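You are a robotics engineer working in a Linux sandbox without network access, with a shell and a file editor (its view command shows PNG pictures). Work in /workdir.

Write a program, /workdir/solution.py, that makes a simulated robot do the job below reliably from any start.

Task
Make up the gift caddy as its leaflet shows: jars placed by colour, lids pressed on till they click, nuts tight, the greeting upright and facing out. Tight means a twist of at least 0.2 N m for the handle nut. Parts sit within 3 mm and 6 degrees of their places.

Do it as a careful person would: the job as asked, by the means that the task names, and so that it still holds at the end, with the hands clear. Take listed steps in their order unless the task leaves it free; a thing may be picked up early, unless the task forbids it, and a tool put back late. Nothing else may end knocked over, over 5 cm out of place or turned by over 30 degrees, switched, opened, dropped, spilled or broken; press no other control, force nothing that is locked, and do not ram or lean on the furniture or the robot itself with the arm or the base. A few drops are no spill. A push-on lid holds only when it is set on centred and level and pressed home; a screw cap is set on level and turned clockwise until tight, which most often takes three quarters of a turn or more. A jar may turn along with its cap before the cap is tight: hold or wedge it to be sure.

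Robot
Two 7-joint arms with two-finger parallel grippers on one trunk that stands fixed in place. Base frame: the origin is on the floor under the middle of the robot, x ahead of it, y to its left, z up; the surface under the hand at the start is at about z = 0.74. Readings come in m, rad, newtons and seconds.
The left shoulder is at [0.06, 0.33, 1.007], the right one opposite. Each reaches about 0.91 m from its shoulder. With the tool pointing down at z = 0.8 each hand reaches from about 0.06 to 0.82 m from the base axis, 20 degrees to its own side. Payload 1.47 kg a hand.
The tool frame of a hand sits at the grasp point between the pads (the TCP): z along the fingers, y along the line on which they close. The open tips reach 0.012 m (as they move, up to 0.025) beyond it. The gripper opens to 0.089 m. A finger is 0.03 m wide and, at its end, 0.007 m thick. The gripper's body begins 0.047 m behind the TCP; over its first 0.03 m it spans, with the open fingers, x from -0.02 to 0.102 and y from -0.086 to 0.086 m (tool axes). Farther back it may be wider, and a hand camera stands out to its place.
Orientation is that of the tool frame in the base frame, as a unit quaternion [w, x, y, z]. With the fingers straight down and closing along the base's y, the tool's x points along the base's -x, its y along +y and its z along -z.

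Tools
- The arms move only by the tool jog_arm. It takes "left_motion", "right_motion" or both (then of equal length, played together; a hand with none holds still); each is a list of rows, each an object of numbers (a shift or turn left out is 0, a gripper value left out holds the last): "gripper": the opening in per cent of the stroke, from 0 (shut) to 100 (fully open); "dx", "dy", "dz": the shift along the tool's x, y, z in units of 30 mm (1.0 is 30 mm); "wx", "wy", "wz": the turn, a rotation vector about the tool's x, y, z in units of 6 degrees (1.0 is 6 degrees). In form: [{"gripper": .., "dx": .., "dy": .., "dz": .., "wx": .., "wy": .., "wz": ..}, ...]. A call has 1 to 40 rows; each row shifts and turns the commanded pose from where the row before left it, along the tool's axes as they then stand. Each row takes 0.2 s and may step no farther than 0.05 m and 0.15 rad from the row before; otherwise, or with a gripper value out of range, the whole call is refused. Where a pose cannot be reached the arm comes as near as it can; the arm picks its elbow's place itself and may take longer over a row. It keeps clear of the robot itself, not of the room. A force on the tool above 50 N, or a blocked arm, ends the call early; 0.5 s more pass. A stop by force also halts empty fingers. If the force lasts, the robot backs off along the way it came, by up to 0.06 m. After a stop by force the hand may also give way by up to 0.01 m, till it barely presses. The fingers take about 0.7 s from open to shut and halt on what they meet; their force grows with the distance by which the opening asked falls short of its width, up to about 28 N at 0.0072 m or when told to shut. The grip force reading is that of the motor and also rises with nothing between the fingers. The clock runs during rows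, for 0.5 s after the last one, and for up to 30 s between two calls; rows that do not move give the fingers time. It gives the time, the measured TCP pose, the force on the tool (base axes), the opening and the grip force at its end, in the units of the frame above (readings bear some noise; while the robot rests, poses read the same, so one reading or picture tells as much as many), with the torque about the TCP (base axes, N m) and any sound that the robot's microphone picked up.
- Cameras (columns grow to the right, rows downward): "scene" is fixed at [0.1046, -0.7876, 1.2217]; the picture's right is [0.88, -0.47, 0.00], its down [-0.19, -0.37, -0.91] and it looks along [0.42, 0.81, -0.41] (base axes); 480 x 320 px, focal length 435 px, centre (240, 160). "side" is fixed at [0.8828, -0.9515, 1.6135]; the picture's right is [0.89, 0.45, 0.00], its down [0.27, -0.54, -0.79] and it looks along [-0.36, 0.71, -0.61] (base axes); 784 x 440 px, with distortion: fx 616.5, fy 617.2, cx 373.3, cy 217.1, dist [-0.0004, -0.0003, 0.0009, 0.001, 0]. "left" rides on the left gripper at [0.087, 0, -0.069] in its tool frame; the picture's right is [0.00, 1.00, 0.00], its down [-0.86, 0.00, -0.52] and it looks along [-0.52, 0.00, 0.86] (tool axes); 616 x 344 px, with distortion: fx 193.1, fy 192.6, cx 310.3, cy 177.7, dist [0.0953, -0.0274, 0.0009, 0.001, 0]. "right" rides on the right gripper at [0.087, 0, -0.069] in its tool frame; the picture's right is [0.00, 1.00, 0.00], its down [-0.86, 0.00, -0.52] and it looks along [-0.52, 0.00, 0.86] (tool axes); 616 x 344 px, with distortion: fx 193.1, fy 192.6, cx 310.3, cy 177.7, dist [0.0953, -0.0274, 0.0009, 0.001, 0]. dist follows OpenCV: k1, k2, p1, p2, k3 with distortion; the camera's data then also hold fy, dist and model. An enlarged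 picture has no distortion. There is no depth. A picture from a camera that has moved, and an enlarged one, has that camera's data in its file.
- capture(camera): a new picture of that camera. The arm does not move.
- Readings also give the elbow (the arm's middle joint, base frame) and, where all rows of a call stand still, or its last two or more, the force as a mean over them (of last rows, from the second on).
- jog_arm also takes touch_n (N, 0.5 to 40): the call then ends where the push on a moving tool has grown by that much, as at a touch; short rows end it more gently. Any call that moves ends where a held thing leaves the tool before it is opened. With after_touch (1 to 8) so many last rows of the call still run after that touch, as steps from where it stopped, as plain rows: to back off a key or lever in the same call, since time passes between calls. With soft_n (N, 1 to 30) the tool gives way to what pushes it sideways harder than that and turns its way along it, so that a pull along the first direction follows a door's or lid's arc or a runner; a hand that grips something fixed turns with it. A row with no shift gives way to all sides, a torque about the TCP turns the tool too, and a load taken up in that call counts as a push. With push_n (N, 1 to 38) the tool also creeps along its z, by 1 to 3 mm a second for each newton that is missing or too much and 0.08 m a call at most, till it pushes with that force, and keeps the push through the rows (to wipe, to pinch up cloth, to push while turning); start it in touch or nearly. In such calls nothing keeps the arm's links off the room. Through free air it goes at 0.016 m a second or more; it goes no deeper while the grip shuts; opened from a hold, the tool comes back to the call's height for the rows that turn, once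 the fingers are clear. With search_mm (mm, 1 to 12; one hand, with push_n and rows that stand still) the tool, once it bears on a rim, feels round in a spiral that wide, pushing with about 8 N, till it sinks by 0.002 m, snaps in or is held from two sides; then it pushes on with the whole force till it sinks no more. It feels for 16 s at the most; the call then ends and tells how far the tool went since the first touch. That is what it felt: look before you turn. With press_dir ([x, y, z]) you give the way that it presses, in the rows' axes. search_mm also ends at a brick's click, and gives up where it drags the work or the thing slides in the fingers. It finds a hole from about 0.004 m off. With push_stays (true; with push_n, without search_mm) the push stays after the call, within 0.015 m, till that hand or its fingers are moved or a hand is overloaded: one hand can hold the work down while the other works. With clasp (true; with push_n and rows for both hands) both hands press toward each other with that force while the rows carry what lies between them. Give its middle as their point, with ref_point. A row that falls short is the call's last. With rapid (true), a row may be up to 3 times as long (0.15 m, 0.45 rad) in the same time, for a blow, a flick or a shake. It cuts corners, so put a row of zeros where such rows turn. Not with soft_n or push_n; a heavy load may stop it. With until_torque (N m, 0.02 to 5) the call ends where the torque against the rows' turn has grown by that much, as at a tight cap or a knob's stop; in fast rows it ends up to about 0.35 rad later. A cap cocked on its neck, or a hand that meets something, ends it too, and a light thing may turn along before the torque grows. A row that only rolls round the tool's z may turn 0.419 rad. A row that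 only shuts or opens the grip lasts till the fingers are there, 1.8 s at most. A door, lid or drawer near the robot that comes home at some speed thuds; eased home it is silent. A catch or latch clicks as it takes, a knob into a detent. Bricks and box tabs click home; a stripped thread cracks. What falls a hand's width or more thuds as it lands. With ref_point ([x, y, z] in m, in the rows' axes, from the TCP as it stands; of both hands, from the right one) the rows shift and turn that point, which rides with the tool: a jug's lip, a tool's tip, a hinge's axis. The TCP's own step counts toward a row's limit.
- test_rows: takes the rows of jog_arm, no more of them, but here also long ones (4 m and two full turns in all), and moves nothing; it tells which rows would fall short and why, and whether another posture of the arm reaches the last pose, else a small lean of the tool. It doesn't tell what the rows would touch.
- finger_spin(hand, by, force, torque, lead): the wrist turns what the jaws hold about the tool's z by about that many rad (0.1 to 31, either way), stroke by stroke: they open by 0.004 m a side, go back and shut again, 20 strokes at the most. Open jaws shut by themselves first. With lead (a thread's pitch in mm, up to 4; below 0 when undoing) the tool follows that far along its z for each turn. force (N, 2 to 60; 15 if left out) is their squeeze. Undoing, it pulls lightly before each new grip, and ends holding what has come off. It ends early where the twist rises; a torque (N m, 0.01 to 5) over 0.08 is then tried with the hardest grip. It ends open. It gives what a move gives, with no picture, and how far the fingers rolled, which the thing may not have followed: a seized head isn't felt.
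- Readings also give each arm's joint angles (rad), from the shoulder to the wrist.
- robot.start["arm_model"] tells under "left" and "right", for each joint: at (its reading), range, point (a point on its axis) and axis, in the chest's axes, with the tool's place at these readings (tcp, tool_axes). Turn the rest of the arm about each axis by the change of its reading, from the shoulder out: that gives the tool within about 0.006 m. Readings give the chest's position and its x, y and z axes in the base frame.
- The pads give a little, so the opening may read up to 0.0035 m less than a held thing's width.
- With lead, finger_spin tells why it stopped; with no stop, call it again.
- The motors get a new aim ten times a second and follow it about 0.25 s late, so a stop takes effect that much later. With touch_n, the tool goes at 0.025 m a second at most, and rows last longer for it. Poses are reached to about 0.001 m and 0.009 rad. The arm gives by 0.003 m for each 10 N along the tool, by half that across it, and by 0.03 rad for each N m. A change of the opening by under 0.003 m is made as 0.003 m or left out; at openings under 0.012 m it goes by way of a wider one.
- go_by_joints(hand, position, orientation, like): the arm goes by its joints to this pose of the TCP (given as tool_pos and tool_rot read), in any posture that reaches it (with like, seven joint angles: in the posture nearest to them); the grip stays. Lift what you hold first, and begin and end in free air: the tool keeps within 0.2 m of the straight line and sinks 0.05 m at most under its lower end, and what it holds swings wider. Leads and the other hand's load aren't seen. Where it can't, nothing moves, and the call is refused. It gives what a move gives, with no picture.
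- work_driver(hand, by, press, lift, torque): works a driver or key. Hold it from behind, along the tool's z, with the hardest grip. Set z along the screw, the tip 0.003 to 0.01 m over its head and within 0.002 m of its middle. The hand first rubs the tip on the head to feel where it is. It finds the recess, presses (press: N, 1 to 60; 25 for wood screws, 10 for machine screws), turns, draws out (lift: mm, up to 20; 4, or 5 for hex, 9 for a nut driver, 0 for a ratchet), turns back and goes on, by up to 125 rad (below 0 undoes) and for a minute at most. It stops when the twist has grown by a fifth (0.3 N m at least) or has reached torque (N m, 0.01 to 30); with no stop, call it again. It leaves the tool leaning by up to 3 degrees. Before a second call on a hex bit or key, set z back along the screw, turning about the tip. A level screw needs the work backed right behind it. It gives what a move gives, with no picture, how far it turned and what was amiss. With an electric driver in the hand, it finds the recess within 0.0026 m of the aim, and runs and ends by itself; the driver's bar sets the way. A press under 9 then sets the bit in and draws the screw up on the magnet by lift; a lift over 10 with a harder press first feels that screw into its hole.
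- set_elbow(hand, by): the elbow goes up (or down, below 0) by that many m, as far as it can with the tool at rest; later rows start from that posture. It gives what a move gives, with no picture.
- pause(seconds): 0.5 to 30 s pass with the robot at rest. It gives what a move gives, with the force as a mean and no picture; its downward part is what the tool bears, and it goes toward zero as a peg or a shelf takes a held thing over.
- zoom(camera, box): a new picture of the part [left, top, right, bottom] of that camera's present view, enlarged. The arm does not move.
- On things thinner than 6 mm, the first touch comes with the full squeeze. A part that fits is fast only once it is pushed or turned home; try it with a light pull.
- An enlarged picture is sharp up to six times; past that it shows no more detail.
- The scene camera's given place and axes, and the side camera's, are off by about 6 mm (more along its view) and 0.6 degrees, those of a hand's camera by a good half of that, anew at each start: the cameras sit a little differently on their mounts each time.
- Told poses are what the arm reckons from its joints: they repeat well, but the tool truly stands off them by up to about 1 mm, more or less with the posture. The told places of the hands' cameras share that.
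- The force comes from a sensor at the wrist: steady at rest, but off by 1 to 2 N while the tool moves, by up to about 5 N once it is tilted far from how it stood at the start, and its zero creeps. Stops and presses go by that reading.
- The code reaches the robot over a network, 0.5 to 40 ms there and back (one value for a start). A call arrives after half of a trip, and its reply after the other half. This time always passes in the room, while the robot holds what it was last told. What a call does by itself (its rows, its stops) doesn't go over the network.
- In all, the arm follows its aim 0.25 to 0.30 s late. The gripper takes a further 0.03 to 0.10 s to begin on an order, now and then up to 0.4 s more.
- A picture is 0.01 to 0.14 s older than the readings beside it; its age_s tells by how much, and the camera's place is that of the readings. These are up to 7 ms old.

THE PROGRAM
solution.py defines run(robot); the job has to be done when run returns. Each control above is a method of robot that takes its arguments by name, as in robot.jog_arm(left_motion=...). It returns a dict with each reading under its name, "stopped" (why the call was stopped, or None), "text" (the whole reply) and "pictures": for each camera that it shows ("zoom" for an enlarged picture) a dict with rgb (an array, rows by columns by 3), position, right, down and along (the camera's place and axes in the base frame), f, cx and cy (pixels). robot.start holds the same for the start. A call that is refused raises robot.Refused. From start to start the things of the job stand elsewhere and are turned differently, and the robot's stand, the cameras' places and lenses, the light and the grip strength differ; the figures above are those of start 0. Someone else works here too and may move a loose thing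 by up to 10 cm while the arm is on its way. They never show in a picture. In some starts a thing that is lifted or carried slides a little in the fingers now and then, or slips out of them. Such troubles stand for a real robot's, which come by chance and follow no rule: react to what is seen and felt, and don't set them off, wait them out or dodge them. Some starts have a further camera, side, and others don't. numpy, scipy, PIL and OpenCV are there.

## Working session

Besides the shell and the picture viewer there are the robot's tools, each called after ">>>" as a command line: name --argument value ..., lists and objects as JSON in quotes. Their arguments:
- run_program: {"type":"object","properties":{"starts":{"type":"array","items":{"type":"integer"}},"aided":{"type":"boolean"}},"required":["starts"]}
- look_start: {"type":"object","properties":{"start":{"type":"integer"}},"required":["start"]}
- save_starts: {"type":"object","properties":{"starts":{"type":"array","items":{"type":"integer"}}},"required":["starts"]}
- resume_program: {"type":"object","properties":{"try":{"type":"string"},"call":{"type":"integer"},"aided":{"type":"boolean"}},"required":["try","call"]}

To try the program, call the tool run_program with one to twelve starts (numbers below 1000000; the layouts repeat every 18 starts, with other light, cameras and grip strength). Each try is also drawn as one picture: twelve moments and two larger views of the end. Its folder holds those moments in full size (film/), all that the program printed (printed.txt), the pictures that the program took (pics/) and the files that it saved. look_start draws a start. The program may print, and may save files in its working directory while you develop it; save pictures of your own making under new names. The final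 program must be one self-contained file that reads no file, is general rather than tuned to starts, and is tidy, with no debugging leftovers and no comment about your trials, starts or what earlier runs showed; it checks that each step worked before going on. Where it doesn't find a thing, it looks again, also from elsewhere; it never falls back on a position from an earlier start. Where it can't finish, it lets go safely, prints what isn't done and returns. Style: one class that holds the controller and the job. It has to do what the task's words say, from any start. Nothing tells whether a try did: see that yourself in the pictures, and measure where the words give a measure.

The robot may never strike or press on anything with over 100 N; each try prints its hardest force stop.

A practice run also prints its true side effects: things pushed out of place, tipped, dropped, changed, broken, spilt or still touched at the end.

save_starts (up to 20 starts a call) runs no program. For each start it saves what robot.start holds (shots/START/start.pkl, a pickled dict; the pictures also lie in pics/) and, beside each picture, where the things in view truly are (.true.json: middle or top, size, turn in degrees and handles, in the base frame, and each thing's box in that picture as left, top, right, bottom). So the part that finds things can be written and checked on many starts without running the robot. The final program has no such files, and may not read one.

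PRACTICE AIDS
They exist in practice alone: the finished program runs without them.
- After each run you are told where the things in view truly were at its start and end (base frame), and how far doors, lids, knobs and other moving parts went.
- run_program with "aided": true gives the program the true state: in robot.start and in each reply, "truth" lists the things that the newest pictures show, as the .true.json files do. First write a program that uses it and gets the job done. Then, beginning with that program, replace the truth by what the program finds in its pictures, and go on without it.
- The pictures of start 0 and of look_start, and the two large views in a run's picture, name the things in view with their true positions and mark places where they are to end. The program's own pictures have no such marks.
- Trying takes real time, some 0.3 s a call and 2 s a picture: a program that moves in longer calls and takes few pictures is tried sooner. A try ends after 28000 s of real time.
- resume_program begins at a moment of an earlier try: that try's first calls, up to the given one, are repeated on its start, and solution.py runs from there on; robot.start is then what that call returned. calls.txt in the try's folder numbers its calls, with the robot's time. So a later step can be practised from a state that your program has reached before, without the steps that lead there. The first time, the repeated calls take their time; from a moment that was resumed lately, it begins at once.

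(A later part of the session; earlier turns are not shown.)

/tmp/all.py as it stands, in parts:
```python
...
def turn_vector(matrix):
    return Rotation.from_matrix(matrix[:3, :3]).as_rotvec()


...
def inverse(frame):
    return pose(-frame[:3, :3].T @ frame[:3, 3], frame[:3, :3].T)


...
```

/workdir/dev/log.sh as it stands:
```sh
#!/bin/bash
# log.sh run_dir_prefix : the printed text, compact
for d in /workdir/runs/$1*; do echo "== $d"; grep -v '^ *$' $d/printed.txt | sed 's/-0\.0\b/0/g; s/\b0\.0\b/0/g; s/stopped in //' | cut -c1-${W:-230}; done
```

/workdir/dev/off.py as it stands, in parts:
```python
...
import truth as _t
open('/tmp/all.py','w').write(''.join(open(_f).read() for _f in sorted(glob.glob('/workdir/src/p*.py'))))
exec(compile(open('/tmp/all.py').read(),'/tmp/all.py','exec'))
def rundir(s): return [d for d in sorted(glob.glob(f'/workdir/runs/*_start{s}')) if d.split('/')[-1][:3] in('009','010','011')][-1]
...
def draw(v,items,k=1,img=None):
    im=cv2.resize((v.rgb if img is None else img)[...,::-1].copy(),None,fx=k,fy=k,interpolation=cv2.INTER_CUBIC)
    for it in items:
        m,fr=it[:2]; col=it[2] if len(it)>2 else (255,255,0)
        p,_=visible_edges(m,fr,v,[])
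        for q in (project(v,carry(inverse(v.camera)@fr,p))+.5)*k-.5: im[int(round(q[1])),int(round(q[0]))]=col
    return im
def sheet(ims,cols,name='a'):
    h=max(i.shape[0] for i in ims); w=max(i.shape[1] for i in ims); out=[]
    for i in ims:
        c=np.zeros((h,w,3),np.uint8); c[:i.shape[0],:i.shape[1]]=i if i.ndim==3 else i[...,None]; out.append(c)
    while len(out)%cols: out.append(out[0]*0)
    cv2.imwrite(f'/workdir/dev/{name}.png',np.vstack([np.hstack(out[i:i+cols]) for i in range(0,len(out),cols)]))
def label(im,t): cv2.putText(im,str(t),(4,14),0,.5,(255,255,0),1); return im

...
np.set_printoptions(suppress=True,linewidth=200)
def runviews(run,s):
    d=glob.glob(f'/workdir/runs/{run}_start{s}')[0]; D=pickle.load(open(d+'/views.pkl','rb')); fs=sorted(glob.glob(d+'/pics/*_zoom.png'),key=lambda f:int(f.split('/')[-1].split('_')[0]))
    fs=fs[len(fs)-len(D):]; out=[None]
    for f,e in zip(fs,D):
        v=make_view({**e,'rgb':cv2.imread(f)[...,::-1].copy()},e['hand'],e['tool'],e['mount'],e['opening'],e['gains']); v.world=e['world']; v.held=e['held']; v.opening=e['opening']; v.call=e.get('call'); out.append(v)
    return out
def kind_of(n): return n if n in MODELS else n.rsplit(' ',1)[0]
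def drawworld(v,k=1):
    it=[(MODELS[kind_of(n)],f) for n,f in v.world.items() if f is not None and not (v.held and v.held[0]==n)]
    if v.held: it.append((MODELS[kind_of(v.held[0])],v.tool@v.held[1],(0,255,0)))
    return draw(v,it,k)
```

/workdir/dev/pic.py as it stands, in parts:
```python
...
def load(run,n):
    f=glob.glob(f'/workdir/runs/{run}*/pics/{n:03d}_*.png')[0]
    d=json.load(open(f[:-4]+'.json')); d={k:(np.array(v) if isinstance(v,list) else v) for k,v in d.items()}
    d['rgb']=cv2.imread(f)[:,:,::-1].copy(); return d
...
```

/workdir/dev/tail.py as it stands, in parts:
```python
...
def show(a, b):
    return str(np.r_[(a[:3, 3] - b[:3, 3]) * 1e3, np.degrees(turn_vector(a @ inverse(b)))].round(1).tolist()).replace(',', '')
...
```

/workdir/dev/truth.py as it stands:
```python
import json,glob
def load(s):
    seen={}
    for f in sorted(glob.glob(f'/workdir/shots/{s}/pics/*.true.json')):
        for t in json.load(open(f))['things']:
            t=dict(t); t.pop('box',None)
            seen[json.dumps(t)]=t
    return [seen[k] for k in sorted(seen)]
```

```bash
cd /workdir; W=260 dev/log.sh 021_start4 | cut -c1-260 | head -120
```

```text
== /workdir/runs/021_start4
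[1] [2] [3] [4] [5] [6] [7] CAL left 0.8885819521178637 0.24167526550553556 0
[8] [9] [10] [11] [12] CAL right 0.8206831119544592 0.20059133097344722 0
[13] [14] [15] [16] CK 68 PLAN 136.8 short divider 1 right 180 0.2
[17] CONFIRM short divider 1 0.95 [0.8 0.5 0 0 0 0]
[18] CONFIRM short divider 1 0.78 [-0.3 -0.1 0 0 0 0]
GRIP right short divider 1 4.0 [0.2 0.5 0.5 0.1 0.1 -0.1]
CK 78 LEG 166.5 right place
[19] [20] TRACK 0.83 [0 0.1 0.2 0 0.1 0.1] [21] ALIGN 0.84  0.1 0 0] HELD 0 [0 0 0 0 0 0] ARRIVE [0.3 0.5 0.4 0 -0.1 -0.3] LOWER row 19  [0.5 0.6 0.2 0 -0.2 -0.2] [-0.2, 0.1, 0.9]
[22] [23] TRACK 0.79 [0.1 -0.2 -0.2 0 0 -0.2] [24] ALIGN 0.82 0.1 -0.1 -0.1] CONFIRM short divider 1 0.9 [-0.1 -0.5 -0.2 0 0 -0.1]
DONE short divider 1 [0.5 0. ] [0.3 0.3 0 0 0 0.1]
CK 90 PLAN 183.6 short divider 0 right 180 0.2
[25] CONFIRM short divider 0 0.93 [0.3 0.4 0 0 0 -0.1]
[26] CONFIRM short divider 0 0.93 [-0.1 0.4 0 0 0 0.1]
GRIP right short divider 0 4.0 [-0.5 -0.3 0.2 0.1 -0.1 0]
CK 99 LEG 200.3 right place
[27] [28] TRACK 0.76 [0.3 0.5 0.2 0 0 0] [29] ALIGN 0.82 0.1 -0.2 -0.1] HELD 0 [0 0 0 0 0 0] ARRIVE [0.2 -0.1 0.1 -0.2 -0.2 -0.1] LOWER row 8 ( [0.1 0.5 25.5 -0.2 -0.1 -0.1] [-0.8, 0.1, -0.1]
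[30] [31] TRACK 0.82 [0.4 0 0 0 0 0.1] [32] ALIGN 0.82 0.1 -0.1 -0.1] HELD 0 [0 0 0 0 0 0] ARRIVE [-0.4 0.3 0.3 -0.1 -0.2 -0.1] LOWER row 19  [0 -0.1 0.3 -0.1 0.1 0.1] [-0.5, 0, 0.8]
[33] [34] TRACK 0.77 [-0.1 -0.5 0 0 0 -0.1] [35] ALIGN 0.83 0.1 -0.1 -0.1] CONFIRM short divider 0 0.93 [0.3 -0.6 0.3 0 0 0.2]
DONE short divider 0 [0.7 0.3] [0.3 -0.3 0.3 0 0 0.2]
CK 117 PLAN 224.2 long divider 2 right 167 1.3
[36] CONFIRM long divider 2 1.0 [0.6 0.3 0 0 0 0]
[37] CONFIRM long divider 2 0.9 [-0.1 0.6 0 0 0 -0.1]
GRIP right long divider 2 4.0 [-0.4 0.7 0.1 0.2 -0.2 0.1]
CK 127 LEG 243.4 right place
[38] [39] TRACK 0.84 [-0.3 0.2 -0.4 0 0 0.1] [40] ALIGN 0.9  0.1 0.1 -0.1] HELD 0 [0 0 0 0 0 0] [41] [42] TRACK 0.88 [0 0.5 0.6 0 0 0] [43] ALIGN 0.88  0.2 0 -0.1] HELD 0 [0 0 0 0 0 0] ARRIVE [-0.3 0.1 -0.2 -0.1 -0.1 0] LOWER row 21  [0.2 0.3 0 0 0 0] [-0.3, -
[44] [45] TRACK 0.84 [0.2 -0.6 -0.6 0 0 -0.1] [46] ALIGN 0.87  0.1 0.1 -0.1] CONFIRM long divider 2 0.94 [0.7 -0.9 -0.4 0 0 0]
DONE long divider 2 [0.8 0.2] [0.6 0 0.1 0 0 0.1]
CK 142 PLAN 266.1 orange jar 8 left 180 1.6
[47] CONFIRM orange jar 8 0.76 [0 0.7 0 0 0 0]
[48] CONFIRM orange jar 8 0.71 [-0.4 -0.1 0 0 0 0]
GRIP left orange jar 8 51.2 [-0.1 -0.8 0.2 -0.2 0.1 0.1]
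CK 155 LEG 295.7 left place
[49] [50] TRACK 0.89 [0.4 0.1 0.2 0 0 0.2] [51] ALIGN 0.7 0.1 0 0] HELD 0 [0 0 0 0 0 0] ARRIVE [0 0.3 -0.2 -0.1 0.1 -0.1] LOWER row 21  [0.3 -0.5 0.6 -0.1 0 -0.1] [-0.3, 0.1, 0.1]
[52] [53] TRACK 0.88 [-0.1 0.3 -0.2 0 0 0] [54] ALIGN 0.64 0 -0.1 0] CONFIRM orange jar 8 0.73 [0 0.6 1.6 0 0 0]
DONE orange jar 8 [0.5 1.7] [0.4 -0.3 1.7 0 0 0]
CK 167 PLAN 313.4 green jar 5 left 180 1.5
[55] CONFIRM green jar 5 0.8 [-0.2 1.1 0 0 0 0]
[56] CONFIRM green jar 5 0.75 [0.3 -0.4 0 0 0 0]
GRIP left green jar 5 51.2 [0.3 -0.1 0.2 -0.1 0 -0.1]
CK 175 LEG 328.7 left place
[57] [58] TRACK 0.93 [0.3 -0.6 0 0 0 0] [59] ALIGN 0.66 0.2 0 0] HELD 0 [0 0 0 0 0 0] ARRIVE [-0.2 -0.1 -0.2 0 0 0] LOWER row 21  [0.2 -0.3 0.5 0 0 0] [-0.3, 0.1, 0.2]
[60] [61] TRACK 0.92 [-0.3 0 -0.1 0 0 0] [62] ALIGN 0.64 0 -0.1 0] CONFIRM green jar 5 0.73 [-0.2 0.4 1.1 0 0 0]
DONE green jar 5 [0.2 1.1] [0.2 0.1 1.1 0 0 0]
CK 186 PLAN 344.0 yellow jar 3 left 180 1.6
[63] CONFIRM yellow jar 3 0.78 [-0.3 0.7 0 0 0 0]
[64] CONFIRM yellow jar 3 0.77 [0.1 0 0 0 0 0]
GRIP left yellow jar 3 51.5 [-0.2 -0.3 0.2 -0.1 0 0.1]
CK 194 LEG 360.1 left place
[65] [66] TRACK 0.8 [0.4 0.7 0 0 0 0.1] [67] ALIGN 0.62 0.1 0 0] HELD 0 [0 0 0 0 0 0] ARRIVE [-0.4 -0.1 0.4 0.1 0.2 -0.1] LOWER row 21  [0.6 -0.5 0.9 -0.1 0 -0.2] [-0.7, 0.1, 0.6]
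[68] [69] TRACK 0.87 [0 -0.2 0.2 0 0 0] [70] ALIGN 0.64 0.1 0 0] CONFIRM yellow jar 3 0.66 [-0.4 -0.2 0.1 0 0 0]
DONE yellow jar 3 [0.6 0.2] [0.2 -0.5 -0.2 0 0 0]
CK 205 PLAN 375.5 orange jar 7 left 180 1.6
[71] CONFIRM orange jar 7 0.81 [-0.6 0.8 0 0 0 0]
[72] CONFIRM orange jar 7 0.73 [-0.2 0 0 0 0 0]
GRIP left orange jar 7 51.5 [0.1 -0.5 0.2 0.1 -0.1 0.1]
CK 213 LEG 389.7 left place
[73] [74] TRACK 0.87 [-0.3 -0.2 -0.3 0 0 -0.1] [75] ALIGN 0.66  -0.2 0 0] HELD 0 [0 0 0 0 0 0] [76] [77] TRACK 0.91 [0 0.3 0 0 0 0] [78] ALIGN 0.68  -0.1 0 0] HELD 0 [0 0 0 0 0 0] ARRIVE [0 -0.2 -0.3 0 0.1 -0.1] LOWER row 20  [0.6 -0.5 0.9 0 0 -0.1] [-0.4, -0.
[79] [80] TRACK 0.9 [0.1 -0.1 0 0 0 0] [81] ALIGN 0.65  -0.2 0 0] CONFIRM orange jar 7 0.78 [0 -0.4 0.1 0 0 0]
DONE orange jar 7 [1.  0.1] [0.5 -0.9 0.1 0 0 0]
CK 228 PLAN 409.8 green jar 6 left 180 1.5
[82] CONFIRM green jar 6 0.8 [-0.6 0.6 0 0 0 0]
[83] CONFIRM green jar 6 0.77 [0.2 0 0 0 0 0]
GRIP left green jar 6 52.1 [0 -0.2 0.6 0 -0.1 0]
CK 236 LEG 424.9 left place
[84] [85] TRACK 0.91 [-0.1 -0.1 0.2 0 0 0] [86] ALIGN 0.68 -0.2 0 0] HELD 0 [0 0 0 0 0 0] ARRIVE [0 -0.1 -0.2 0.2 0.1 0.1] LOWER row 21  [0.8 -0.1 0.7 0.1 0 0.1] [-0.5, 0.2, 0]
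[87] [88] TRACK 0.91 [0.1 -0.3 -0.1 0 0 -0.1] [89] ALIGN 0.68 0.2 0 0] CONFIRM green jar 6 0.78 [-0.2 -0.1 0 0 0 0]
DONE green jar 6 [0.6 0. ] [0.5 0.2 0 0 0 0.1]
CK 247 PLAN 441.0 yellow jar 4 left 170 2.4
[90] CONFIRM yellow jar 4 0.78 [-0.7 0.1 0 0 0 0]
[91] CONFIRM yellow jar 4 0.69 [0.1 0 0 0 0 0]
GRIP left yellow jar 4 52.1 [-0.3 0.4 0.1 -0.1 -0.1 0]
CK 255 LEG 456.0 left place
[92] [93] TRACK 0.85 [-0.2 0.2 -0.5 0 0 0.1] [94] ALIGN 0.68 -0.2 0 0] HELD 0 [0 0 0 0 0 0] ARRIVE [0 0 0.2 -0.1 0.1 -0.1] LOWER row 20  [0.1 0 1.1 -0.1 0.1 -0.1] [-0.5, 0.1, -0.2]
[95] [96] TRACK 0.89 [-0.1 0.3 0 0 0 -0.1] [97] ALIGN 0.73  -0.2 0 0] CONFIRM yellow jar 4 0.64 [0 0.3 0.4 0 0 0]
DONE yellow jar 4 [0.1 0.4] [0.1 0.1 0.4 0 0 0.1]
CK 266 PLAN 472.0 lid 14 left 180 1.0
[98] CONFIRM lid 14 0.89 [-0.4 0.7 0 0 0 0]
[99] CONFIRM lid 14 0.69 [0.1 -0.4 0 0 0 0]
GRIP left lid 14 54.5 [-0.2 -0.4 0.4 0 0 0.2]
CK 274 LEG 488.5 left place
[100] [101] TRACK 0.74 [0.4 0.1 0.7 0 0 0] [102] ALIGN 0.69 0.1 0 0] CONFIRM yellow jar 3 0.69 [1.2 0.2 0 0 0 0]
HELD 0 [0 0 0 0 0 0] ARRIVE [0.2 0.5 0.6 0.1 0.2 0] LOWER row 7 ( [0.6 0.5 8.0 0.1 0.2 0] [-0.6, -0.1, -0.1]
SOUND 287 snap
PRESS None [-3.9 1.9 -12.0 0 0 0] [0.4 0.2 0.7 -0.4 -0.6 0.1] [-0.6  1.5 17.6] snap
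[103] [104] TRACK 0.89 [0.1 -0.5 0 0 0 0] [105] ALIGN 0.69 0.2 0 0] CONFIRM lid 14 0.64 [-1.2 -2.3 -1.9 0 0 0]
DONE lid 14 [1.5 1.9] [-0.7 -1.3 -1.9 0 0 0]
CK 292 PLAN 511.8 lid 13 left 180 0.7
[106] CONFIRM lid 13 0.91 [1.2 0.5 0 0 0 0]
[107] CONFIRM lid 13 0.73 [0.1 -0.3 0 0 0 0]
GRIP left lid 13 54.1 [0 -0.1 0.6 0.1 0 0.2]
CK 300 LEG 529.5 left place
[108] [109] TRACK 0.88 [-0.1 -0.1 -0.1 0 0 0] [110] ALIGN 0.71 0.2 0 0] CONFIRM yellow jar 4 0.47 [-0.7 1.0 0 0 0 0]
HELD 0 [0 0 0 0 0 0] ARRIVE [-0.1 0.3 0.6 0.1 0 -0.1] LOWER row 10  [0.3 -0.5 6.8 0.1 0 -0.1] [-0.2, 0.2, -0.3]
SOUND 313 snap
PRESS None [-5.1 1.9 -16.0 0 0 0] [0 0 0.6 -0.2 -0.8 0] [-2.   1.6 22.3] snap
[111] [112] TRACK 0.9 [-0.2 0.1 -0.4 0 0 -0.1] [113] ALIGN 0.71 -0.2 0 0] CONFIRM lid 13 0.75 [0.8 -0.1 0.6 0 0 0]
DONE lid 13 [1.4 1. ] [1.3 -0.6 1.0 0 0 0.1]
CK 318 PLAN 552.8 lid 9 left 180 0.7
[114] CONFIRM lid 9 0.93 [0.3 0.9 0 0 0 0]
[115] CONFIRM lid 9 0.82 [0.6 -0.4 0 0 0 0]
GRIP left lid 9 53.1 [-0.1 0 -0.2 0.1 0.1 0.1]
CK 326 LEG 568.9 left place
[116] [117] TRACK 0.82 [0.3 -0.5 0.5 0 0 0] [118] ALIGN 0.69 0.2 0 0] CONFIRM green jar 5 0.62 [0.5 -2.1 0 0 0 0]
HELD 0 [0 0 0 0 0 0] ARRIVE [0.2 -0.5 0 0.1 0 -0.2] LOWER row 9 ( [0.5 -0.2 7.1 0.2 0 -0.2] [-0.3, 0.2, -0.5]
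SOUND 339 snap
PRESS None [-3.0 2.3 -12.0 0 0 0] [0 0 -0.5 -0.1 -0.5 -0.2] [-0.4  0.8 15.6] snap
[119] [120] TRACK 0.86 [-0.1 0.2 0.1 0 0 0] [121] ALIGN 0.68 0.2 0 0] CONFIRM lid 9 0.81 [-0.5 1.3 -0.2 0 0 0]
DONE lid 9 [1.  0.3] [0 1.0 -0.3 0 0 0]
CK 344 PLAN 592.0 lid 11 left 180 1.3
[122] CONFIRM lid 11 0.89 [0.7 0.7 0 0 0 0]
[123] CONFIRM lid 11 0.8 [0.5 -0.2 0 0 0 0]
GRIP left lid 11 53.5 [-0.2 0 0.4 0.2 0 0.1]
CK 352 LEG 608.6 left place
[124] [125] TRACK 0.89 [-0.1 0.2 -0.2 0 0 0] [126] ALIGN 0.7 -0.2 0 0] CONFIRM green jar 6 0 [0 0 0 0 0 0]
Setback: the jar is not where it was
[127] [128] HELD 0 [0 0 0 0 0 0] ARRIVE [0 -0.1 0 -0.2 -0.1 0.2] LOWER row 14  [0.2 0.1 -1.9 -0.1 -0.1 0.2] [-0.3, 0, -0.1]
[129] [130] [131] [132] [133] [134] [135] [136] [137] [138] [139] [140] [141] CK 407 PLAN 708.7 lid 10 left 180 1.3
[142] CONFIRM lid 10 0.97 [0.1 1.0 0 0 0 0]
[143] CONFIRM lid 10 0.79 [0.5 -0.2 0 0 0 0]
```

```bash
cd /workdir; W=260 dev/log.sh 021_start4 | tail -n +121; W=260 dev/log.sh 021_start1 | tail -22; W=260 dev/log.sh 021_start0 | grep -v '^\[[0-9]*\] CONFIRM' | tail -n +33
```

```text
GRIP left lid 10 53.1 [-0.6 0.2 -0.2 0 0 -0.1]
CK 415 LEG 734.0 left place
[144] [145] TRACK 0.91 [0.2 0.4 -0.1 0 0 -0.1] [146] ALIGN 0.7 -0.1 0 0] CONFIRM green jar 6 0 [0 0 0 0 0 0]
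Setback: the jar is not where it was
Setback: the lid slipped out
.obstacles())(points))[-1], [target()])
    ~~~~~~~~~~~^^^^^^^^^^^^^^^^^^^^^^^^^^^^^^^^^^^^^^^^^^^^^^^^^^^^^^^^^^^^^^^^^^^^^^^^^^
  File "solution.py", line 1246, in travel
    self.move(hand, *rows, *down[:1] * (len(down) > 1), *down, step=step)
    ~~~~~~~~~^^^^^^^^^^^^^^^^^^^^^^^^^^^^^^^^^^^^^^^^^^^^^^^^^^^^^^^^^^^^
  File "solution.py", line 1092, in move
    stopped = self.jog(hand, self.through(hand, waypoints, step) + [waypoints[-1]] * settle)
  File "solution.py", line 1073, in jog
    stopped = self.call("jog_arm", **{hand + "_motion": rows}, **options)
  File "solution.py", line 1031, in call
    raise RuntimeError(f"the {thing.kind} slipped out")
RuntimeError: the lid slipped out
END 743.7 765 {'jog_arm': (243, 621), 'go_by_joints': (32, 25), 'zoom': (146, 71)}
........................................
[35] [36] HELD 0 [0 0 0 0 0 0] GRIP left long divider 2 4.1 [0 -0.7 -0.3 -0.3 -0.1 -0.2]
Setback: no free way for the right hand
Setback: no free way for the right hand
Setback: no free way for the right hand
  ~~~~~~~~~~~^^^^^^^^^^^^^^^^^^
  File "solution.py", line 1831, in insert
    self.stand_by(hand, thing, put)
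    ~~~~~~~~~~~~~^^^^^^^^^^^^^^^^^^
  File "solution.py", line 1778, in stand_by
    self.park(OTHER[hand], tool[:3, 3], tool[:3, 1])
    ~~~~~~~~~^^^^^^^^^^^^^^^^^^^^^^^^^^^^^^^^^^^^^^^
  File "solution.py", line 1264, in park
    self.travel(hand, frame)
    ~~~~~~~~~~~^^^^^^^^^^^^^
  File "solution.py", line 1231, in travel
    up, way, down, swing = self.route(hand, goal, ahead)
                           ~~~~~~~~~~^^^^^^^^^^^^^^^^^^^
  File "solution.py", line 1227, in route
    raise RuntimeError(f"no free way for the {hand} hand")
RuntimeError: no free way for the right hand
END 264.1 258 {'jog_arm': (73, 191), 'go_by_joints': (21, 21), 'zoom': (36, 19)}
........................................
DONE green jar 6 [1.  0.5] [0.9 0.4 0.5 0 0 0]
CK 189 PLAN 348.5 yellow jar 3 left 180 1.6
GRIP left yellow jar 3 52.0 [-0.4 -0.2 0.7 0 -0.1 0]
CK 197 LEG 362.9 left place
[65] [66] TRACK 0.8 [-0.3 1.0 -0.1 0 0 0.1] [67] ALIGN 0.83  0 0.1 0.2] HELD 0 [0 0 0 0 0 0] ARRIVE [0.6 -0.3 0.1 -0.2 0.2 -0.2] LOWER row 20  [0.3 -0.1 0.8 0 0.1 -0.3] [0.5, 0.4, 0.3]
[68] [69] TRACK 0.88 [0 -0.1 0.1 0 0 0] [70] ALIGN 0.88  0 0.1 0.2] CONFIRM yellow jar 3 0.75 [0.1 0.3 0.2 0 0 0]
DONE yellow jar 3 [0.4 0. ] [0.3 0.2 0 0 0 0]
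CK 208 PLAN 379.0 orange jar 8 left 180 1.5
GRIP left orange jar 8 51.6 [0.1 -0.5 0 -0.1 0.2 -0.2]
CK 216 LEG 393.7 left place
[73] [74] TRACK 0.93 [0 0 -0.3 0 0 -0.1] [75] ALIGN 0.86  0 0.1 0.1] HELD 0 [0 0 0 0 0 0] ARRIVE [-0.2 0 -0.2 0.2 0 -0.1] LOWER row 19  [0 -0.1 0.7 0.2 -0.1 -0.1] [0.1, 0.2, 0.4]
[76] [77] TRACK 0.91 [-0.4 -0.2 -0.1 0 0 0] [78] ALIGN 0.85  -0.1 0.2 0.2] CONFIRM orange jar 8 0.77 [-1.0 0 0.1 0 0 0]
DONE orange jar 8 [0.6 0.1] [-0.5 0.2 0.1 0 0 0]
CK 227 PLAN 409.4 green jar 5 left 180 1.5
GRIP left green jar 5 51.2 [-0.3 -0.1 0.6 0.1 -0.2 0.1]
CK 235 LEG 424.5 left place
[81] [82] TRACK 0.91 [0.4 -0.5 0.1 0 0 0] [83] ALIGN 0.87  -0.1 0.1 0.1] HELD 0 [0 0 0 0 0 0] ARRIVE [0 0.4 0.1 0.2 0.1 -0.1] LOWER row 21  [-0.1 0.1 0.9 0 -0.1 -0.1] [0.1, 0.4, 0.5]
[84] [85] TRACK 0.93 [0 0.1 0 0 0 0] [86] ALIGN 0.86  -0.1 0.1 0.2] CONFIRM green jar 5 0.8 [0.5 0.3 0 0 0 0]
DONE green jar 5 [0.6 0. ] [0.5 0.3 0 0 0 0]
CK 246 [87] [88] [89] SEE yellow jar 4 0.47 [733.6 359.1 765.3] 90
CK 257 PLAN 477.8 yellow jar 4 left 75 7.3
GRIP left yellow jar 4 51.6 [-0.3 0.2 0.5 0 0 0.2]
CK 266 LEG 516.4 left handover
Setback: no free way for the right hand
[92] [93] HELD 0 [0 0 0 0 0 0] ARRIVE [-0.1 0.3 -0.1 -0.1 0.1 -0.1] LOWER row 12  [-0.1 -0.4 0.2 -0.1 0.1 -0.1] [0.2, 0.1, 0.1]
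[94] [95] [96] [97] [98] [99] [100] [101] [102] [103] [104] [105] [106] [107] [108] [109] [110] [111] [112] [113] [114] [115] [116] [117] [118] CK 365 [119] [120] [121] SEE yellow jar 4 0.58 [585.1 237.1 777.3] 90
CK 375 PLAN 757.9 yellow jar 4 left 90 7.6
GRIP left yellow jar 4 50.8 [-0.1 0.2 -0.5 -0.2 0 0.1]
CK 383 LEG 805.7 left handover
Setback: no free way for the right hand
[124] [125] HELD 0 [0 0 0 0 0 0] ARRIVE [0 -0.3 1.5 -0.2 -0.2 -0.3] LOWER row 3 ( [0.1 -0.3 16.4 -0.3 -0.2 -0.3] [0.3, 0.3, 0.6]
[126] [127] HELD 0 [0 0 0 0 0 0] ARRIVE [0.3 0.4 1.5 0 0.1 -0.2] LOWER row 3 ( [0.5 0.1 16.5 -0.1 0.1 -0.2] [-0.2, 0.3, 0.6]
[128] [129] HELD 0 [0 0 0 0 0 0] ARRIVE [0.4 0.1 1.3 0 0.1 -0.1] LOWER row 3 ( [0.6 0 16.3 -0.1 0.2 -0.1] [0.1, 0.4, 0.4]
[130] [131] HELD 0 [0 0 0 0 0 0] ARRIVE [0 -0.1 1.5 0.1 0.1 0] LOWER row 3 ( [0.1 0 16.4 0 0.2 -0.1] [0.1, 1.4, 0.6]
[132] [133] HELD 0 [0 0 0 0 0 0] ARRIVE [0.4 -0.2 2.4 -0.1 0.1 -0.3] LOWER row 3 ( [0.4 -0.2 17.5 0 0.1 -0.2] [-0.2, 0.2, 0.8]
[134] [135] HELD 0 [0 0 0 0 0 0] ARRIVE [-0.3 0.1 2.0 0 0.1 0] LOWER row 4 ( [0.2 0.2 15.5 0 0.1 0] [-0.1, 0.2, 0.1]
[136] [137] HELD 0 [0 0 0 0 0 0] ARRIVE [0.5 0.1 1.5 -0.1 0.1 -0.2] LOWER row 3 ( [0.5 0.1 16.4 -0.3 0.1 -0.3] [0.5, 0.2, 0.6]
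[138] [139] HELD 0 [0 0 0 0 0 0] ARRIVE [0.2 0.2 1.7 0.1 -0.1 0.1] LOWER row 3 ( [0.2 0.2 16.7 0.1 -0.1 0] [0.5, 1.3, 0.5]
Setback: the yellow jar does not go in
e "solution.py", line 2033, in run
    j.work()
    ~~~~~~^^
  File "solution.py", line 1972, in work
    self.recover()
    ~~~~~~~~~~~~^^
  File "solution.py", line 1962, in recover
    self.free_hands()
    ~~~~~~~~~~~~~~~^^
  File "solution.py", line 1955, in free_hands
    self.deliver(hand, thing, self.put_aside(hand, thing))
    ~~~~~~~~~~~~^^^^^^^^^^^^^^^^^^^^^^^^^^^^^^^^^^^^^^^^^^
  File "solution.py", line 1854, in deliver
    if not in_place and not self.insert(hand, thing, put):
                            ~~~~~~~~~~~^^^^^^^^^^^^^^^^^^
  File "solution.py", line 1846, in insert
    raise RuntimeError(f"the {thing.kind} does not go in")
RuntimeError: the yellow jar does not go in
END 859.9 934 {'jog_arm': (245, 649), 'go_by_joints': (46, 38), 'zoom': (139, 62)}
........................................
```

```bash
cd /workdir; W=260 dev/log.sh 021_start2 | grep -v '^\[[0-9]*\] CONFIRM' | tail -n +43; cat dev/mont.py
```

```text
[70] [71] TRACK 0.87 [-0.7 0 0.3 0 0 0] [72] ALIGN 0.9 -0.1 0 0] HELD 0 [0 0 0 0 0 0] ARRIVE [-0.2 0.2 0.2 0.2 -0.1 0] LOWER row 21  [0.7 -0.1 0.8 0.1 -0.1 0] [0.2, 0.1, 0.5]
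[73] [74] TRACK 0.89 [-0.2 0.2 -0.2 0 0 0] [75] ALIGN 0.9 -0.1 0 0] CONFIRM orange jar 8 0.77 [-0.5 0.1 -0.3 0 0 0]
DONE orange jar 8 [0.5 0.1] [0.5 -0.3 -0.1 0 0 0]
CK 218 PLAN 398.3 green jar 6 left 180 1.6
GRIP left green jar 6 50.8 [-0.5 -0.1 -0.1 -0.1 0 0.2]
CK 226 LEG 413.5 left place
[78] [79] TRACK 0.87 [0.5 -0.6 0.2 0 0 0] [80] ALIGN 0.9 -0.1 -0.1 0] HELD 0 [0 0 0 0 0 0] ARRIVE [-0.1 0.4 -0.2 0 0.1 0.1] LOWER row 21  [0.8 -0.2 -0.4 -0.1 0.1 0] [0.4, -0.4, 0.2]
[81] [82] TRACK 0.92 [-0.2 0.1 -0.2 0 0 -0.1] [83] ALIGN 0.91 -0.1 0 0] CONFIRM green jar 6 0.76 [0.2 0.2 -0.2 0 0 0]
DONE green jar 6 [1.2 0.1] [1.1 -0.2 0.1 0 0 0.1]
CK 238 [84] [85] [86] SEE yellow jar 4 0.56 [604.5 565.5 765.7] 90
CK 249 PLAN 461.7 yellow jar 4 left 135 5.9
GRIP left yellow jar 4 50.8 [0.2 0.4 0.8 0 -0.2 -0.1]
CK 261 LEG 502.6 left rest
[89] [90] HELD 0 [0 0 0 0 0 0] ARRIVE [0.1 0.1 -0.3 -0.1 -0.1 -0.2] LOWER row 13  [-0.2 -0.1 1.9 -0.1 -0.2 -0.3] [0.3, -0.2, -0.8]
CK 270 PLAN 521.9 yellow jar 4 left 170 2.6
Setback: the yellow jar is not where it was
[93] [94] [95] [96] [97] [98] [99] [100] [101] [102] [103] [104] [105] CK 325 PLAN 620.2 yellow jar 4 left 170 3.3
GRIP left yellow jar 4 52.0 [-0.8 0 0 0.2 0 0.1]
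CK 332 LEG 647.6 left place
[108] [109] TRACK 0.1 [1.4 -1.7 0 0 0 -0.4] [110] [111] Setback: the caddy is not where it was
[112] [113] HELD 0 [0 0 0 0 0 0] ARRIVE [-0.5 0 0.3 -0.2 -0.1 0] LOWER row 13  [-0.3 0.1 1.3 -0.2 -0.1 0] [-0.1, 0.2, -0.2]
[114] [115] [116] [117] [118] [119] [120] [121] [122] [123] [124] [125] [126] CK 395 PLAN 753.4 yellow jar 4 left 180 3.7
GRIP left yellow jar 4 52.0 [0 0.2 0 0.1 0.1 0]
CK 402 LEG 776.4 left place
[129] [130] TRACK 0.85 [0.2 -0.4 0.1 0.1 0 0] [131] ALIGN 0.78  -0.1 0 0.1] HELD 0 [0 0 0 0 0 0] ARRIVE [-0.2 0.7 -0.4 -0.1 0 0.1] LOWER row 20  [0.7 -0.3 0.9 -0.1 0 0.1] [-0.1, 0.2, 0]
[132] [133] TRACK 0.87 [0 0 -0.3 0 0 0] [134] ALIGN 0.78  -0.1 0 0.1] CONFIRM yellow jar 4 0.71 [-0.5 0 0 0 0 0]
DONE yellow jar 4 [0.5 0.4] [0.3 -0.4 0.4 0 0 0]
CK 414 PLAN 794.4 lid 9 left 180 0.8
GRIP left lid 9 54.5 [0.3 0.3 0 -0.1 0 0.1]
CK 424 LEG 815.9 left place
[137] [138] TRACK 0.82 [0.4 0.6 0 0 0 0] [139] ALIGN 0.82 0 0 0] CONFIRM yellow jar 3 0.81 [1.3 2.1 0 0 0 0]
HELD 0 [0 0 0 0 0 0] [140] [141] TRACK 0.74 [0.1 -0.1 0.3 0 0 -0.1] [142] ALIGN 0.76 0.1 0 0] CONFIRM yellow jar 3 0.75 [0.3 -0.9 0 0 0 0]
HELD 0 [0 0 0 0 0 0] ARRIVE [0.3 0.5 0.4 0.1 0 -0.1] LOWER row 13  [0.4 0.3 1.8 0 0 -0.1] [-0.3, -0.6, 0.1]
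SOUND 440 snap
PRESS None [-3.5 1.1 -12.0 0 0 0] [0.2 0 -0.7 -0.2 -0.4 -0.1] [-4.6  0.7 21.2] snap
[143] [144] TRACK 0.89 [0.2 -0.1 -0.1 0 0 0] [145] ALIGN 0.77 0 0 0] CONFIRM lid 9 0.69 [-0.1 -0.4 -0.3 0 0 0]
DONE lid 9 [0.1 0.2] [0.1 0 -0.2 0 0 0]
CK 445 PLAN 843.4 lid 12 left 180 0.7
GRIP left lid 12 53.5 [-0.4 0.2 0.4 0.1 0 0]
CK 453 LEG 860.3 left place
[148] [149] TRACK 0.88 [0.1 -0.4 0 0 0 0] [150] ALIGN 0.69 -0.1 0 0] CONFIRM yellow jar 4 0.77 [-0.7 0.1 0 0 0 0]
HELD 0 [0 0 0 0 0 0] ARRIVE [-0.5 0.5 -0.1 0 0.1 0] ARRIVE [0.4 -0.1 -0.1 0 0.1 0] LOWER row 12  [0.5 0 1.5 0 0 0] [0, -0.2, 0.2]
SOUND 466 snap
PRESS None [-3.4 1.4 -12.0 0 0 0] [0.2 -0.1 -0.8 0 -0.6 0] [-2.5  1.1 17.2] snap
[151] [152] TRACK 0.91 [-0.1 -0.1 0 0 0 0] [153] ALIGN 0.83  0 0 0] CONFIRM lid 12 0.8 [0.7 -0.4 1.1 0 0 0]
DONE lid 12 [1.8 1.1] [1.6 -0.8 1.1 0 0 0]
CK 471 PLAN 884.6 lid 10 left 180 0.7
GRIP left lid 10 54.0 [0 0.3 0.2 0 0 -0.2]
CK 479 LEG 901.6 left place
[156] [157] TRACK 0.82 [0.1 0.1 0.2 0 0 0] [158] ALIGN 0.7 0.1 0 0] CONFIRM green jar 5 0 [0 0 0 0 0 0]
Setback: the jar is not where it was
~~~~~~~~^^^^^^^^^^^^^^^^^^^^
  File "solution.py", line 1932, in advance
    return self.hand_over(hand, thing, put) if put.place is None else self.deliver(hand, thing, put)
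                                                                      ~~~~~~~~~~~~^^^^^^^^^^^^^^^^^^
  File "solution.py", line 1854, in deliver
    if not in_place and not self.insert(hand, thing, put):
                            ~~~~~~~~~~~^^^^^^^^^^^^^^^^^^
  File "solution.py", line 1834, in insert
    while self.sight(hand, thing, place):
          ~~~~~~~~~~^^^^^^^^^^^^^^^^^^^^
  File "solution.py", line 1509, in sight
    raise RuntimeError("the jar is not where it was")
RuntimeError: the jar is not where it was
END 907.5 876 {'jog_arm': (280, 672), 'go_by_joints': (46, 34), 'zoom': (158, 72)}
........................................
import sys,cv2,numpy as np,glob
# mont.py run cols i j k ...  -> dev/a.png
run=glob.glob(f'/workdir/runs/{sys.argv[1]}*')[0]; cols=int(sys.argv[2])
fs=sorted(f for f in glob.glob(run+'/pics/*.png') if not f.split('/')[-1].startswith('000'))
sel=sys.argv[3:]; out='a'
if sel and sel[-1].isalpha(): out=sel.pop()
if sel: fs=[f for n in sel for f in fs if int(f.split('/')[-1].split('_')[0])==int(n)]
ims=[]
for f in fs:
    im=cv2.imread(f); c=np.zeros((346,616,3),np.uint8); s=min(616/im.shape[1],346/im.shape[0])
    if s<1: im=cv2.resize(im,None,fx=s,fy=s,interpolation=cv2.INTER_AREA)
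    c[:im.shape[0],:im.shape[1]]=im[:346,:616]; cv2.putText(c,f.split('/')[-1][:-4],(4,14),0,.5,(255,255,0),1); ims.append(c)
while len(ims)%cols: ims.append(ims[0]*0)
cv2.imwrite(f'/workdir/dev/{out}.png',np.vstack([np.hstack(ims[i:i+cols]) for i in range(0,len(ims),cols)]))
```

```bash
cd /workdir; ls runs/021_start2/film runs/021_start2/pics | head -30; sed -n '258,275p' runs/021_start2/calls.txt | cut -c1-200; python3 dev/mont.py 021_start2 3 87 88 89 90 91 92 93 108 109; ls runs/021_start2/pics | sed -n '85,100p'
```

```text
runs/021_start2/film:
00_0s.png
01_38s.png
02_66s.png
03_108s.png
04_160s.png
05_199s.png
06_283s.png
07_357s.png
08_507s.png
09_708s.png
10_785s.png
11_908s.png

runs/021_start2/pics:
000_left.json
000_left.png
000_right.json
000_right.png
000_scene.json
000_scene.png
000_side.json
000_side.png
017_zoom.json
017_zoom.png
025_zoom.json
025_zoom.png
031_zoom.json
031_zoom.png
036_zoom.json
258 495.8 s jog_arm
259 495.8 s zoom
260 500.9 s jog_arm
261 502.6 s jog_arm
262 506.8 s jog_arm
263 511.2 s jog_arm
264 512.4 s go_by_joints
265 512.4 s zoom
266 512.4 s zoom
267 514.2 s jog_arm
268 517.2 s jog_arm
269 518.4 s jog_arm
270 521.9 s jog_arm
271 523.7 s jog_arm
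272 526.7 s jog_arm
273 527.5 s go_by_joints
274 527.5 s zoom
275 531.9 s jog_arm
156_zoom.json
156_zoom.png
157_zoom.json
157_zoom.png
163_zoom.json
163_zoom.png
164_zoom.json
164_zoom.png
165_zoom.json
165_zoom.png
176_zoom.json
176_zoom.png
179_zoom.json
179_zoom.png
183_zoom.json
183_zoom.pngTraceback (most recent call last):
  File "/workdir/dev/mont.py", line 14, in <module>
    cv2.imwrite(f'/workdir/dev/{out}.png',np.vstack([np.hstack(ims[i:i+cols]) for i in range(0,len(ims),cols)]))
                                          ~~~~~~~~~^^^^^^^^^^^^^^^^^^^^^^^^^^^^^^^^^^^^^^^^^^^^^^^^^^^^^^^^^^^^
    return _nx.concatenate(arrs, 0, dtype=dtype, casting=casting)
           ~~~~~~~~~~~~~~~^^^^^^^^^^^^^^^^^^^^^^^^^^^^^^^^^^^^^^^
ValueError: need at least one array to concatenate
```

View /workdir/runs/021_start2/film.png

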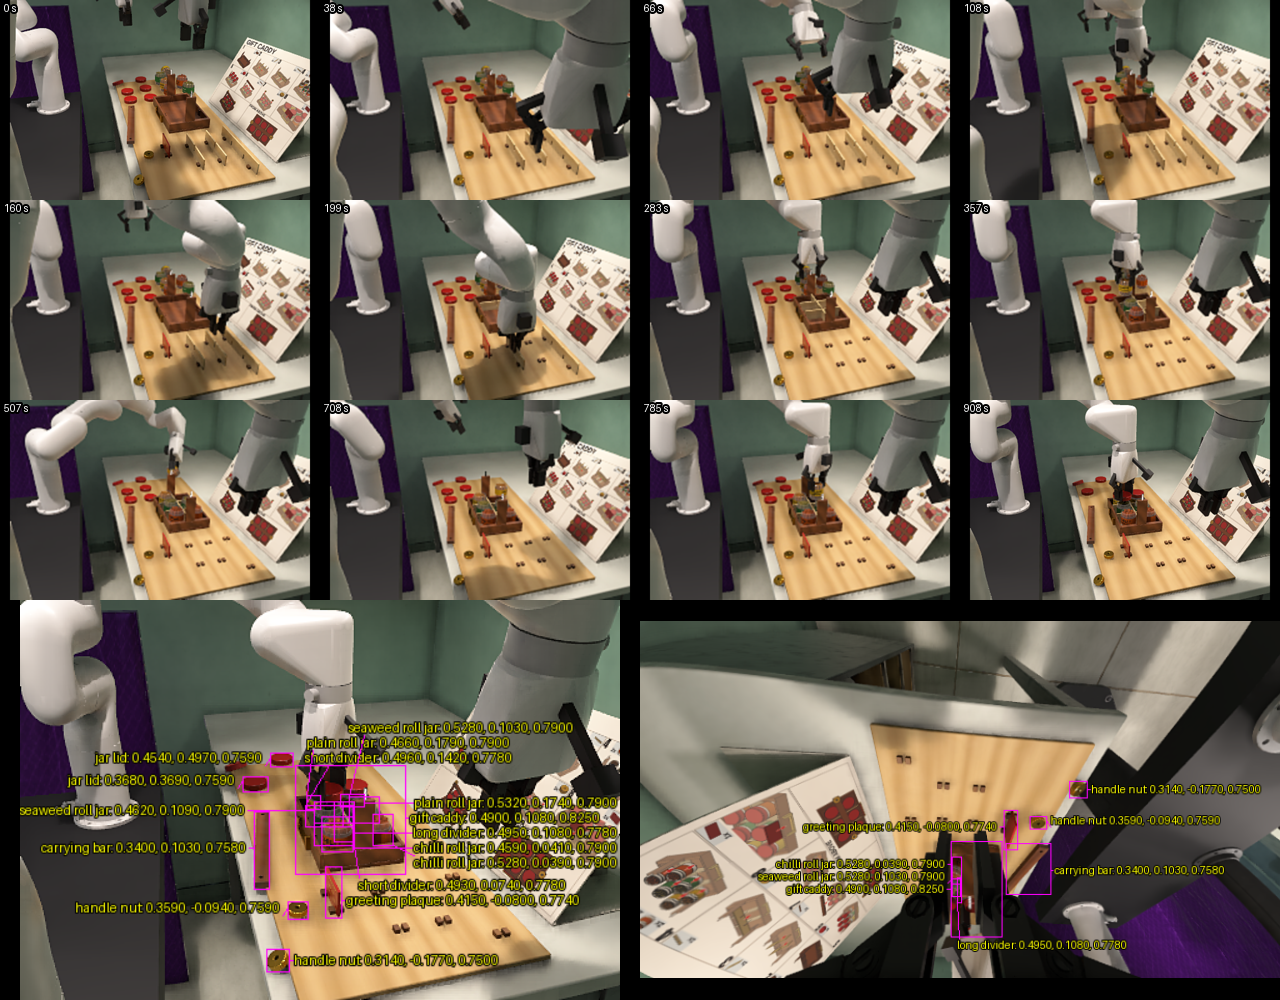

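```bash
cd /workdir/dev; cat > see.py <<'EOF'
from off import *
# see.py run start cols idx... [r]  (r = raw)
raw=sys.argv[-1]=='r'; a=sys.argv[1:-1] if raw else sys.argv[1:]
V=runviews(a[0],a[1],set(map(int,a[3:])))
sheet([label(V[int(i)].rgb[...,::-1].copy() if raw else drawworld(V[int(i)]),f'{i} c{V[int(i)].call}') for i in a[3:]],int(a[2]))
EOF
python3 - <<'EOF'
s=open('/workdir/dev/off.py').read()
s=s.replace("def runviews(run,s):","def runviews(run,s,only=None):").replace("""    for f,e in zip(fs,D):
""","""    for f,e in zip(fs,D):
        if only and len(out) not in only: out.append(None); continue
""")
s=s.replace("im[int(round(q[1])),int(round(q[0]))]=col","im[min(int(round(q[1])),im.shape[0]-1),min(int(round(q[0])),im.shape[1]-1)]=col")
s=s.replace("open('/tmp/all.py','w').write(''.join(open(_f).read() for _f in sorted(glob.glob('/workdir/src/p*.py'))))\nexec(compile(open('/tmp/all.py').read(),'/tmp/all.py','exec'))","for _f in sorted(glob.glob('/workdir/src/p[1-4]*.py')): exec(compile(open(_f).read(),_f,'exec'))\nimport os; _t2='/tmp/job%d.py'%os.getpid(); open(_t2,'w').write(''.join(open(_f).read() for _f in sorted(glob.glob('/workdir/src/p[5-9]*.py'))))\nexec(compile(open(_t2).read(),_t2,'exec'))\ndef show(a,b): return str(np.r_[(a[:3, 3] - b[:3, 3]) * 1e3, np.degrees(turn_vector(a @ inverse(b)))].round(1).tolist()).replace(',', '')")
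open('/workdir/dev/off.py','w').write(s)
EOF
python3 see.py 021 2 2 87 88 89 90 91 92 93 108
```

```text
(no output)
```

View /workdir/dev/a.png

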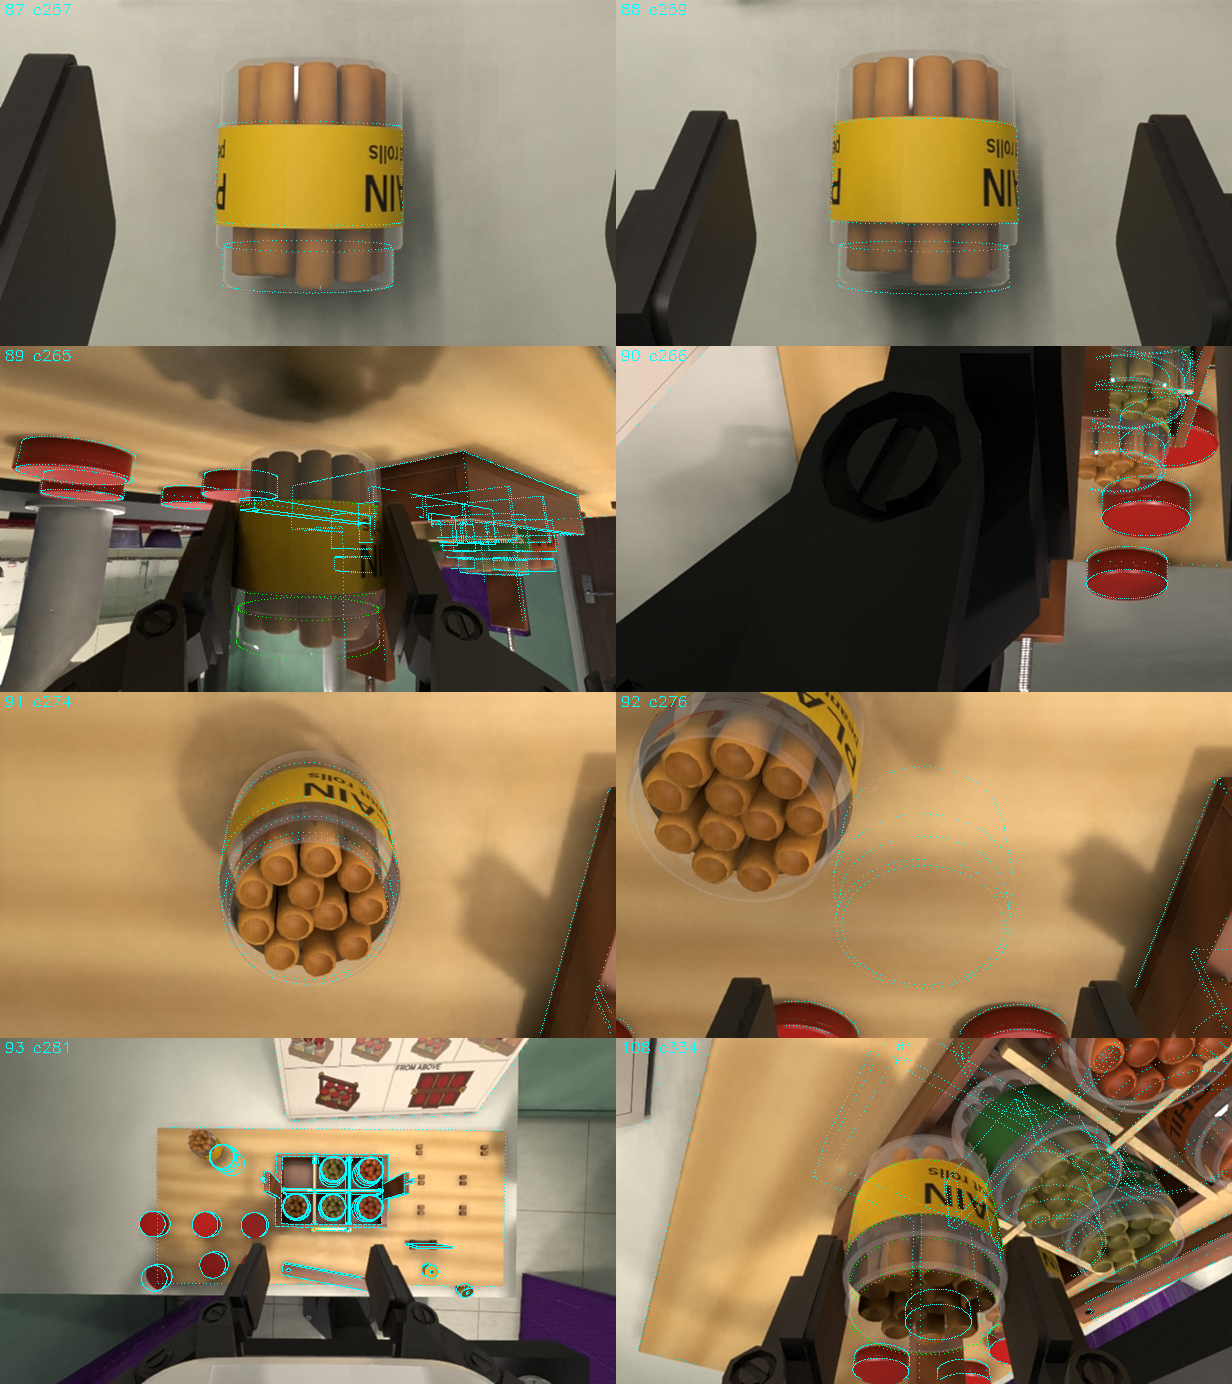

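```bash
cd /workdir/dev; python3 see.py 021 0 2 94 119 122 123 124 125; python3 - <<'EOF'
import pickle
L=pickle.load(open('/workdir/runs/021_start0/log.pkl','rb'))
for n,name,k,r in L:
    if 375<=n<=400 and name!='zoom': print(n,name,k if name!='go_by_joints' else '',r['clock'],r['stopped'],r['left_tool_pos'],r['left_wrist_force'],r['right_tool_pos'])
EOF
```

```text
376 jog_arm {} 787.4 None [0.5772, 0.2229, 0.9519] [0.0, 0.4, 0.1] [0.5296, -0.3772, 0.9999]
377 jog_arm {} 791.4 None [0.5743, 0.231, 0.9438] [0.1, 0.4, 0.6] [0.5296, -0.3772, 0.9999]
378 jog_arm {} 795.3 None [0.5725, 0.237, 0.9368] [0.0, 0.4, 0.1] [0.5296, -0.3772, 0.9999]
380 jog_arm {'touch_n': 8} 799.2 None [0.573, 0.2376, 0.877] [0.2, 0.3, 0.3] [0.5296, -0.3772, 0.9999]
382 jog_arm {'touch_n': 8} 804.3 None [0.5722, 0.2375, 0.7849] [0.3, 0.4, 0.1] [0.5296, -0.3772, 0.9999]
383 jog_arm {} 805.7 None [0.5723, 0.2376, 0.7851] [0.2, 0.4, 0.2] [0.5296, -0.3772, 0.9999]
384 jog_arm {} 806.6 None [0.5723, 0.2376, 0.7851] [0.1, 0.5, 0.3] [0.5296, -0.3772, 0.9999]
385 jog_arm {} 810.5 None [0.5151, 0.1522, 0.8061] [1.3, 1.1, -0.6] [0.5297, -0.3772, 0.9999]
386 jog_arm {} 812.9 None [0.4654, 0.1381, 0.8191] [0.5, 1.4, -0.3] [0.5296, -0.3772, 1.0]
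387 go_by_joints  814.0 None [0.4656, 0.1381, 0.8199] [0.2, 0.4, -0.4] [0.5296, -0.3773, 0.9999]
388 jog_arm {} 818.4 None [0.5075, 0.1328, 0.8054] [0.1, 0.4, -0.4] [0.5296, -0.3771, 1.0]
389 jog_arm {} 820.8 None [0.5424, 0.1121, 0.8087] [0.2, 1.6, 0.2] [0.5296, -0.3772, 1.0]
390 go_by_joints  821.9 None [0.542, 0.1125, 0.8079] [-0.4, 0.9, -0.5] [0.5296, -0.3771, 1.0]
393 jog_arm {} 823.9 None [0.542, 0.1123, 0.8028] [-1.0, 0.4, 2.8] [0.5295, -0.3772, 1.0]
394 jog_arm {'touch_n': 4} 825.0 stopped in row 3 (left hand): the force on the tool changed by as much as was asked; the commanded pose now lies on the row's line, as far along as the tool got [0.5421, 0.1123, 0.8027] [0.3, 0.3, 0.6] [0.5296, -0.3772, 0.9999]
395 jog_arm {} 826.6 None [0.5422, 0.1131, 0.8096] [0.1, 0.3, -0.5] [0.5296, -0.3772, 0.9999]
398 jog_arm {} 828.6 None [0.5423, 0.113, 0.8028] [0.3, 0.5, 0.1] [0.5296, -0.3772, 0.9999]
399 jog_arm {'touch_n': 4} 829.7 stopped in row 3 (left hand): the force on the tool changed by as much as was asked; the commanded pose now lies on the row's line, as far along as the tool got [0.5425, 0.1127, 0.8028] [-0.2, 0.3, 0.6] [0.5296, -0.3772, 1.0]
400 jog_arm {} 831.3 None [0.5423, 0.1129, 0.8092] [-0.1, 0.2, -0.5] [0.5296, -0.3772, 0.9999]
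```

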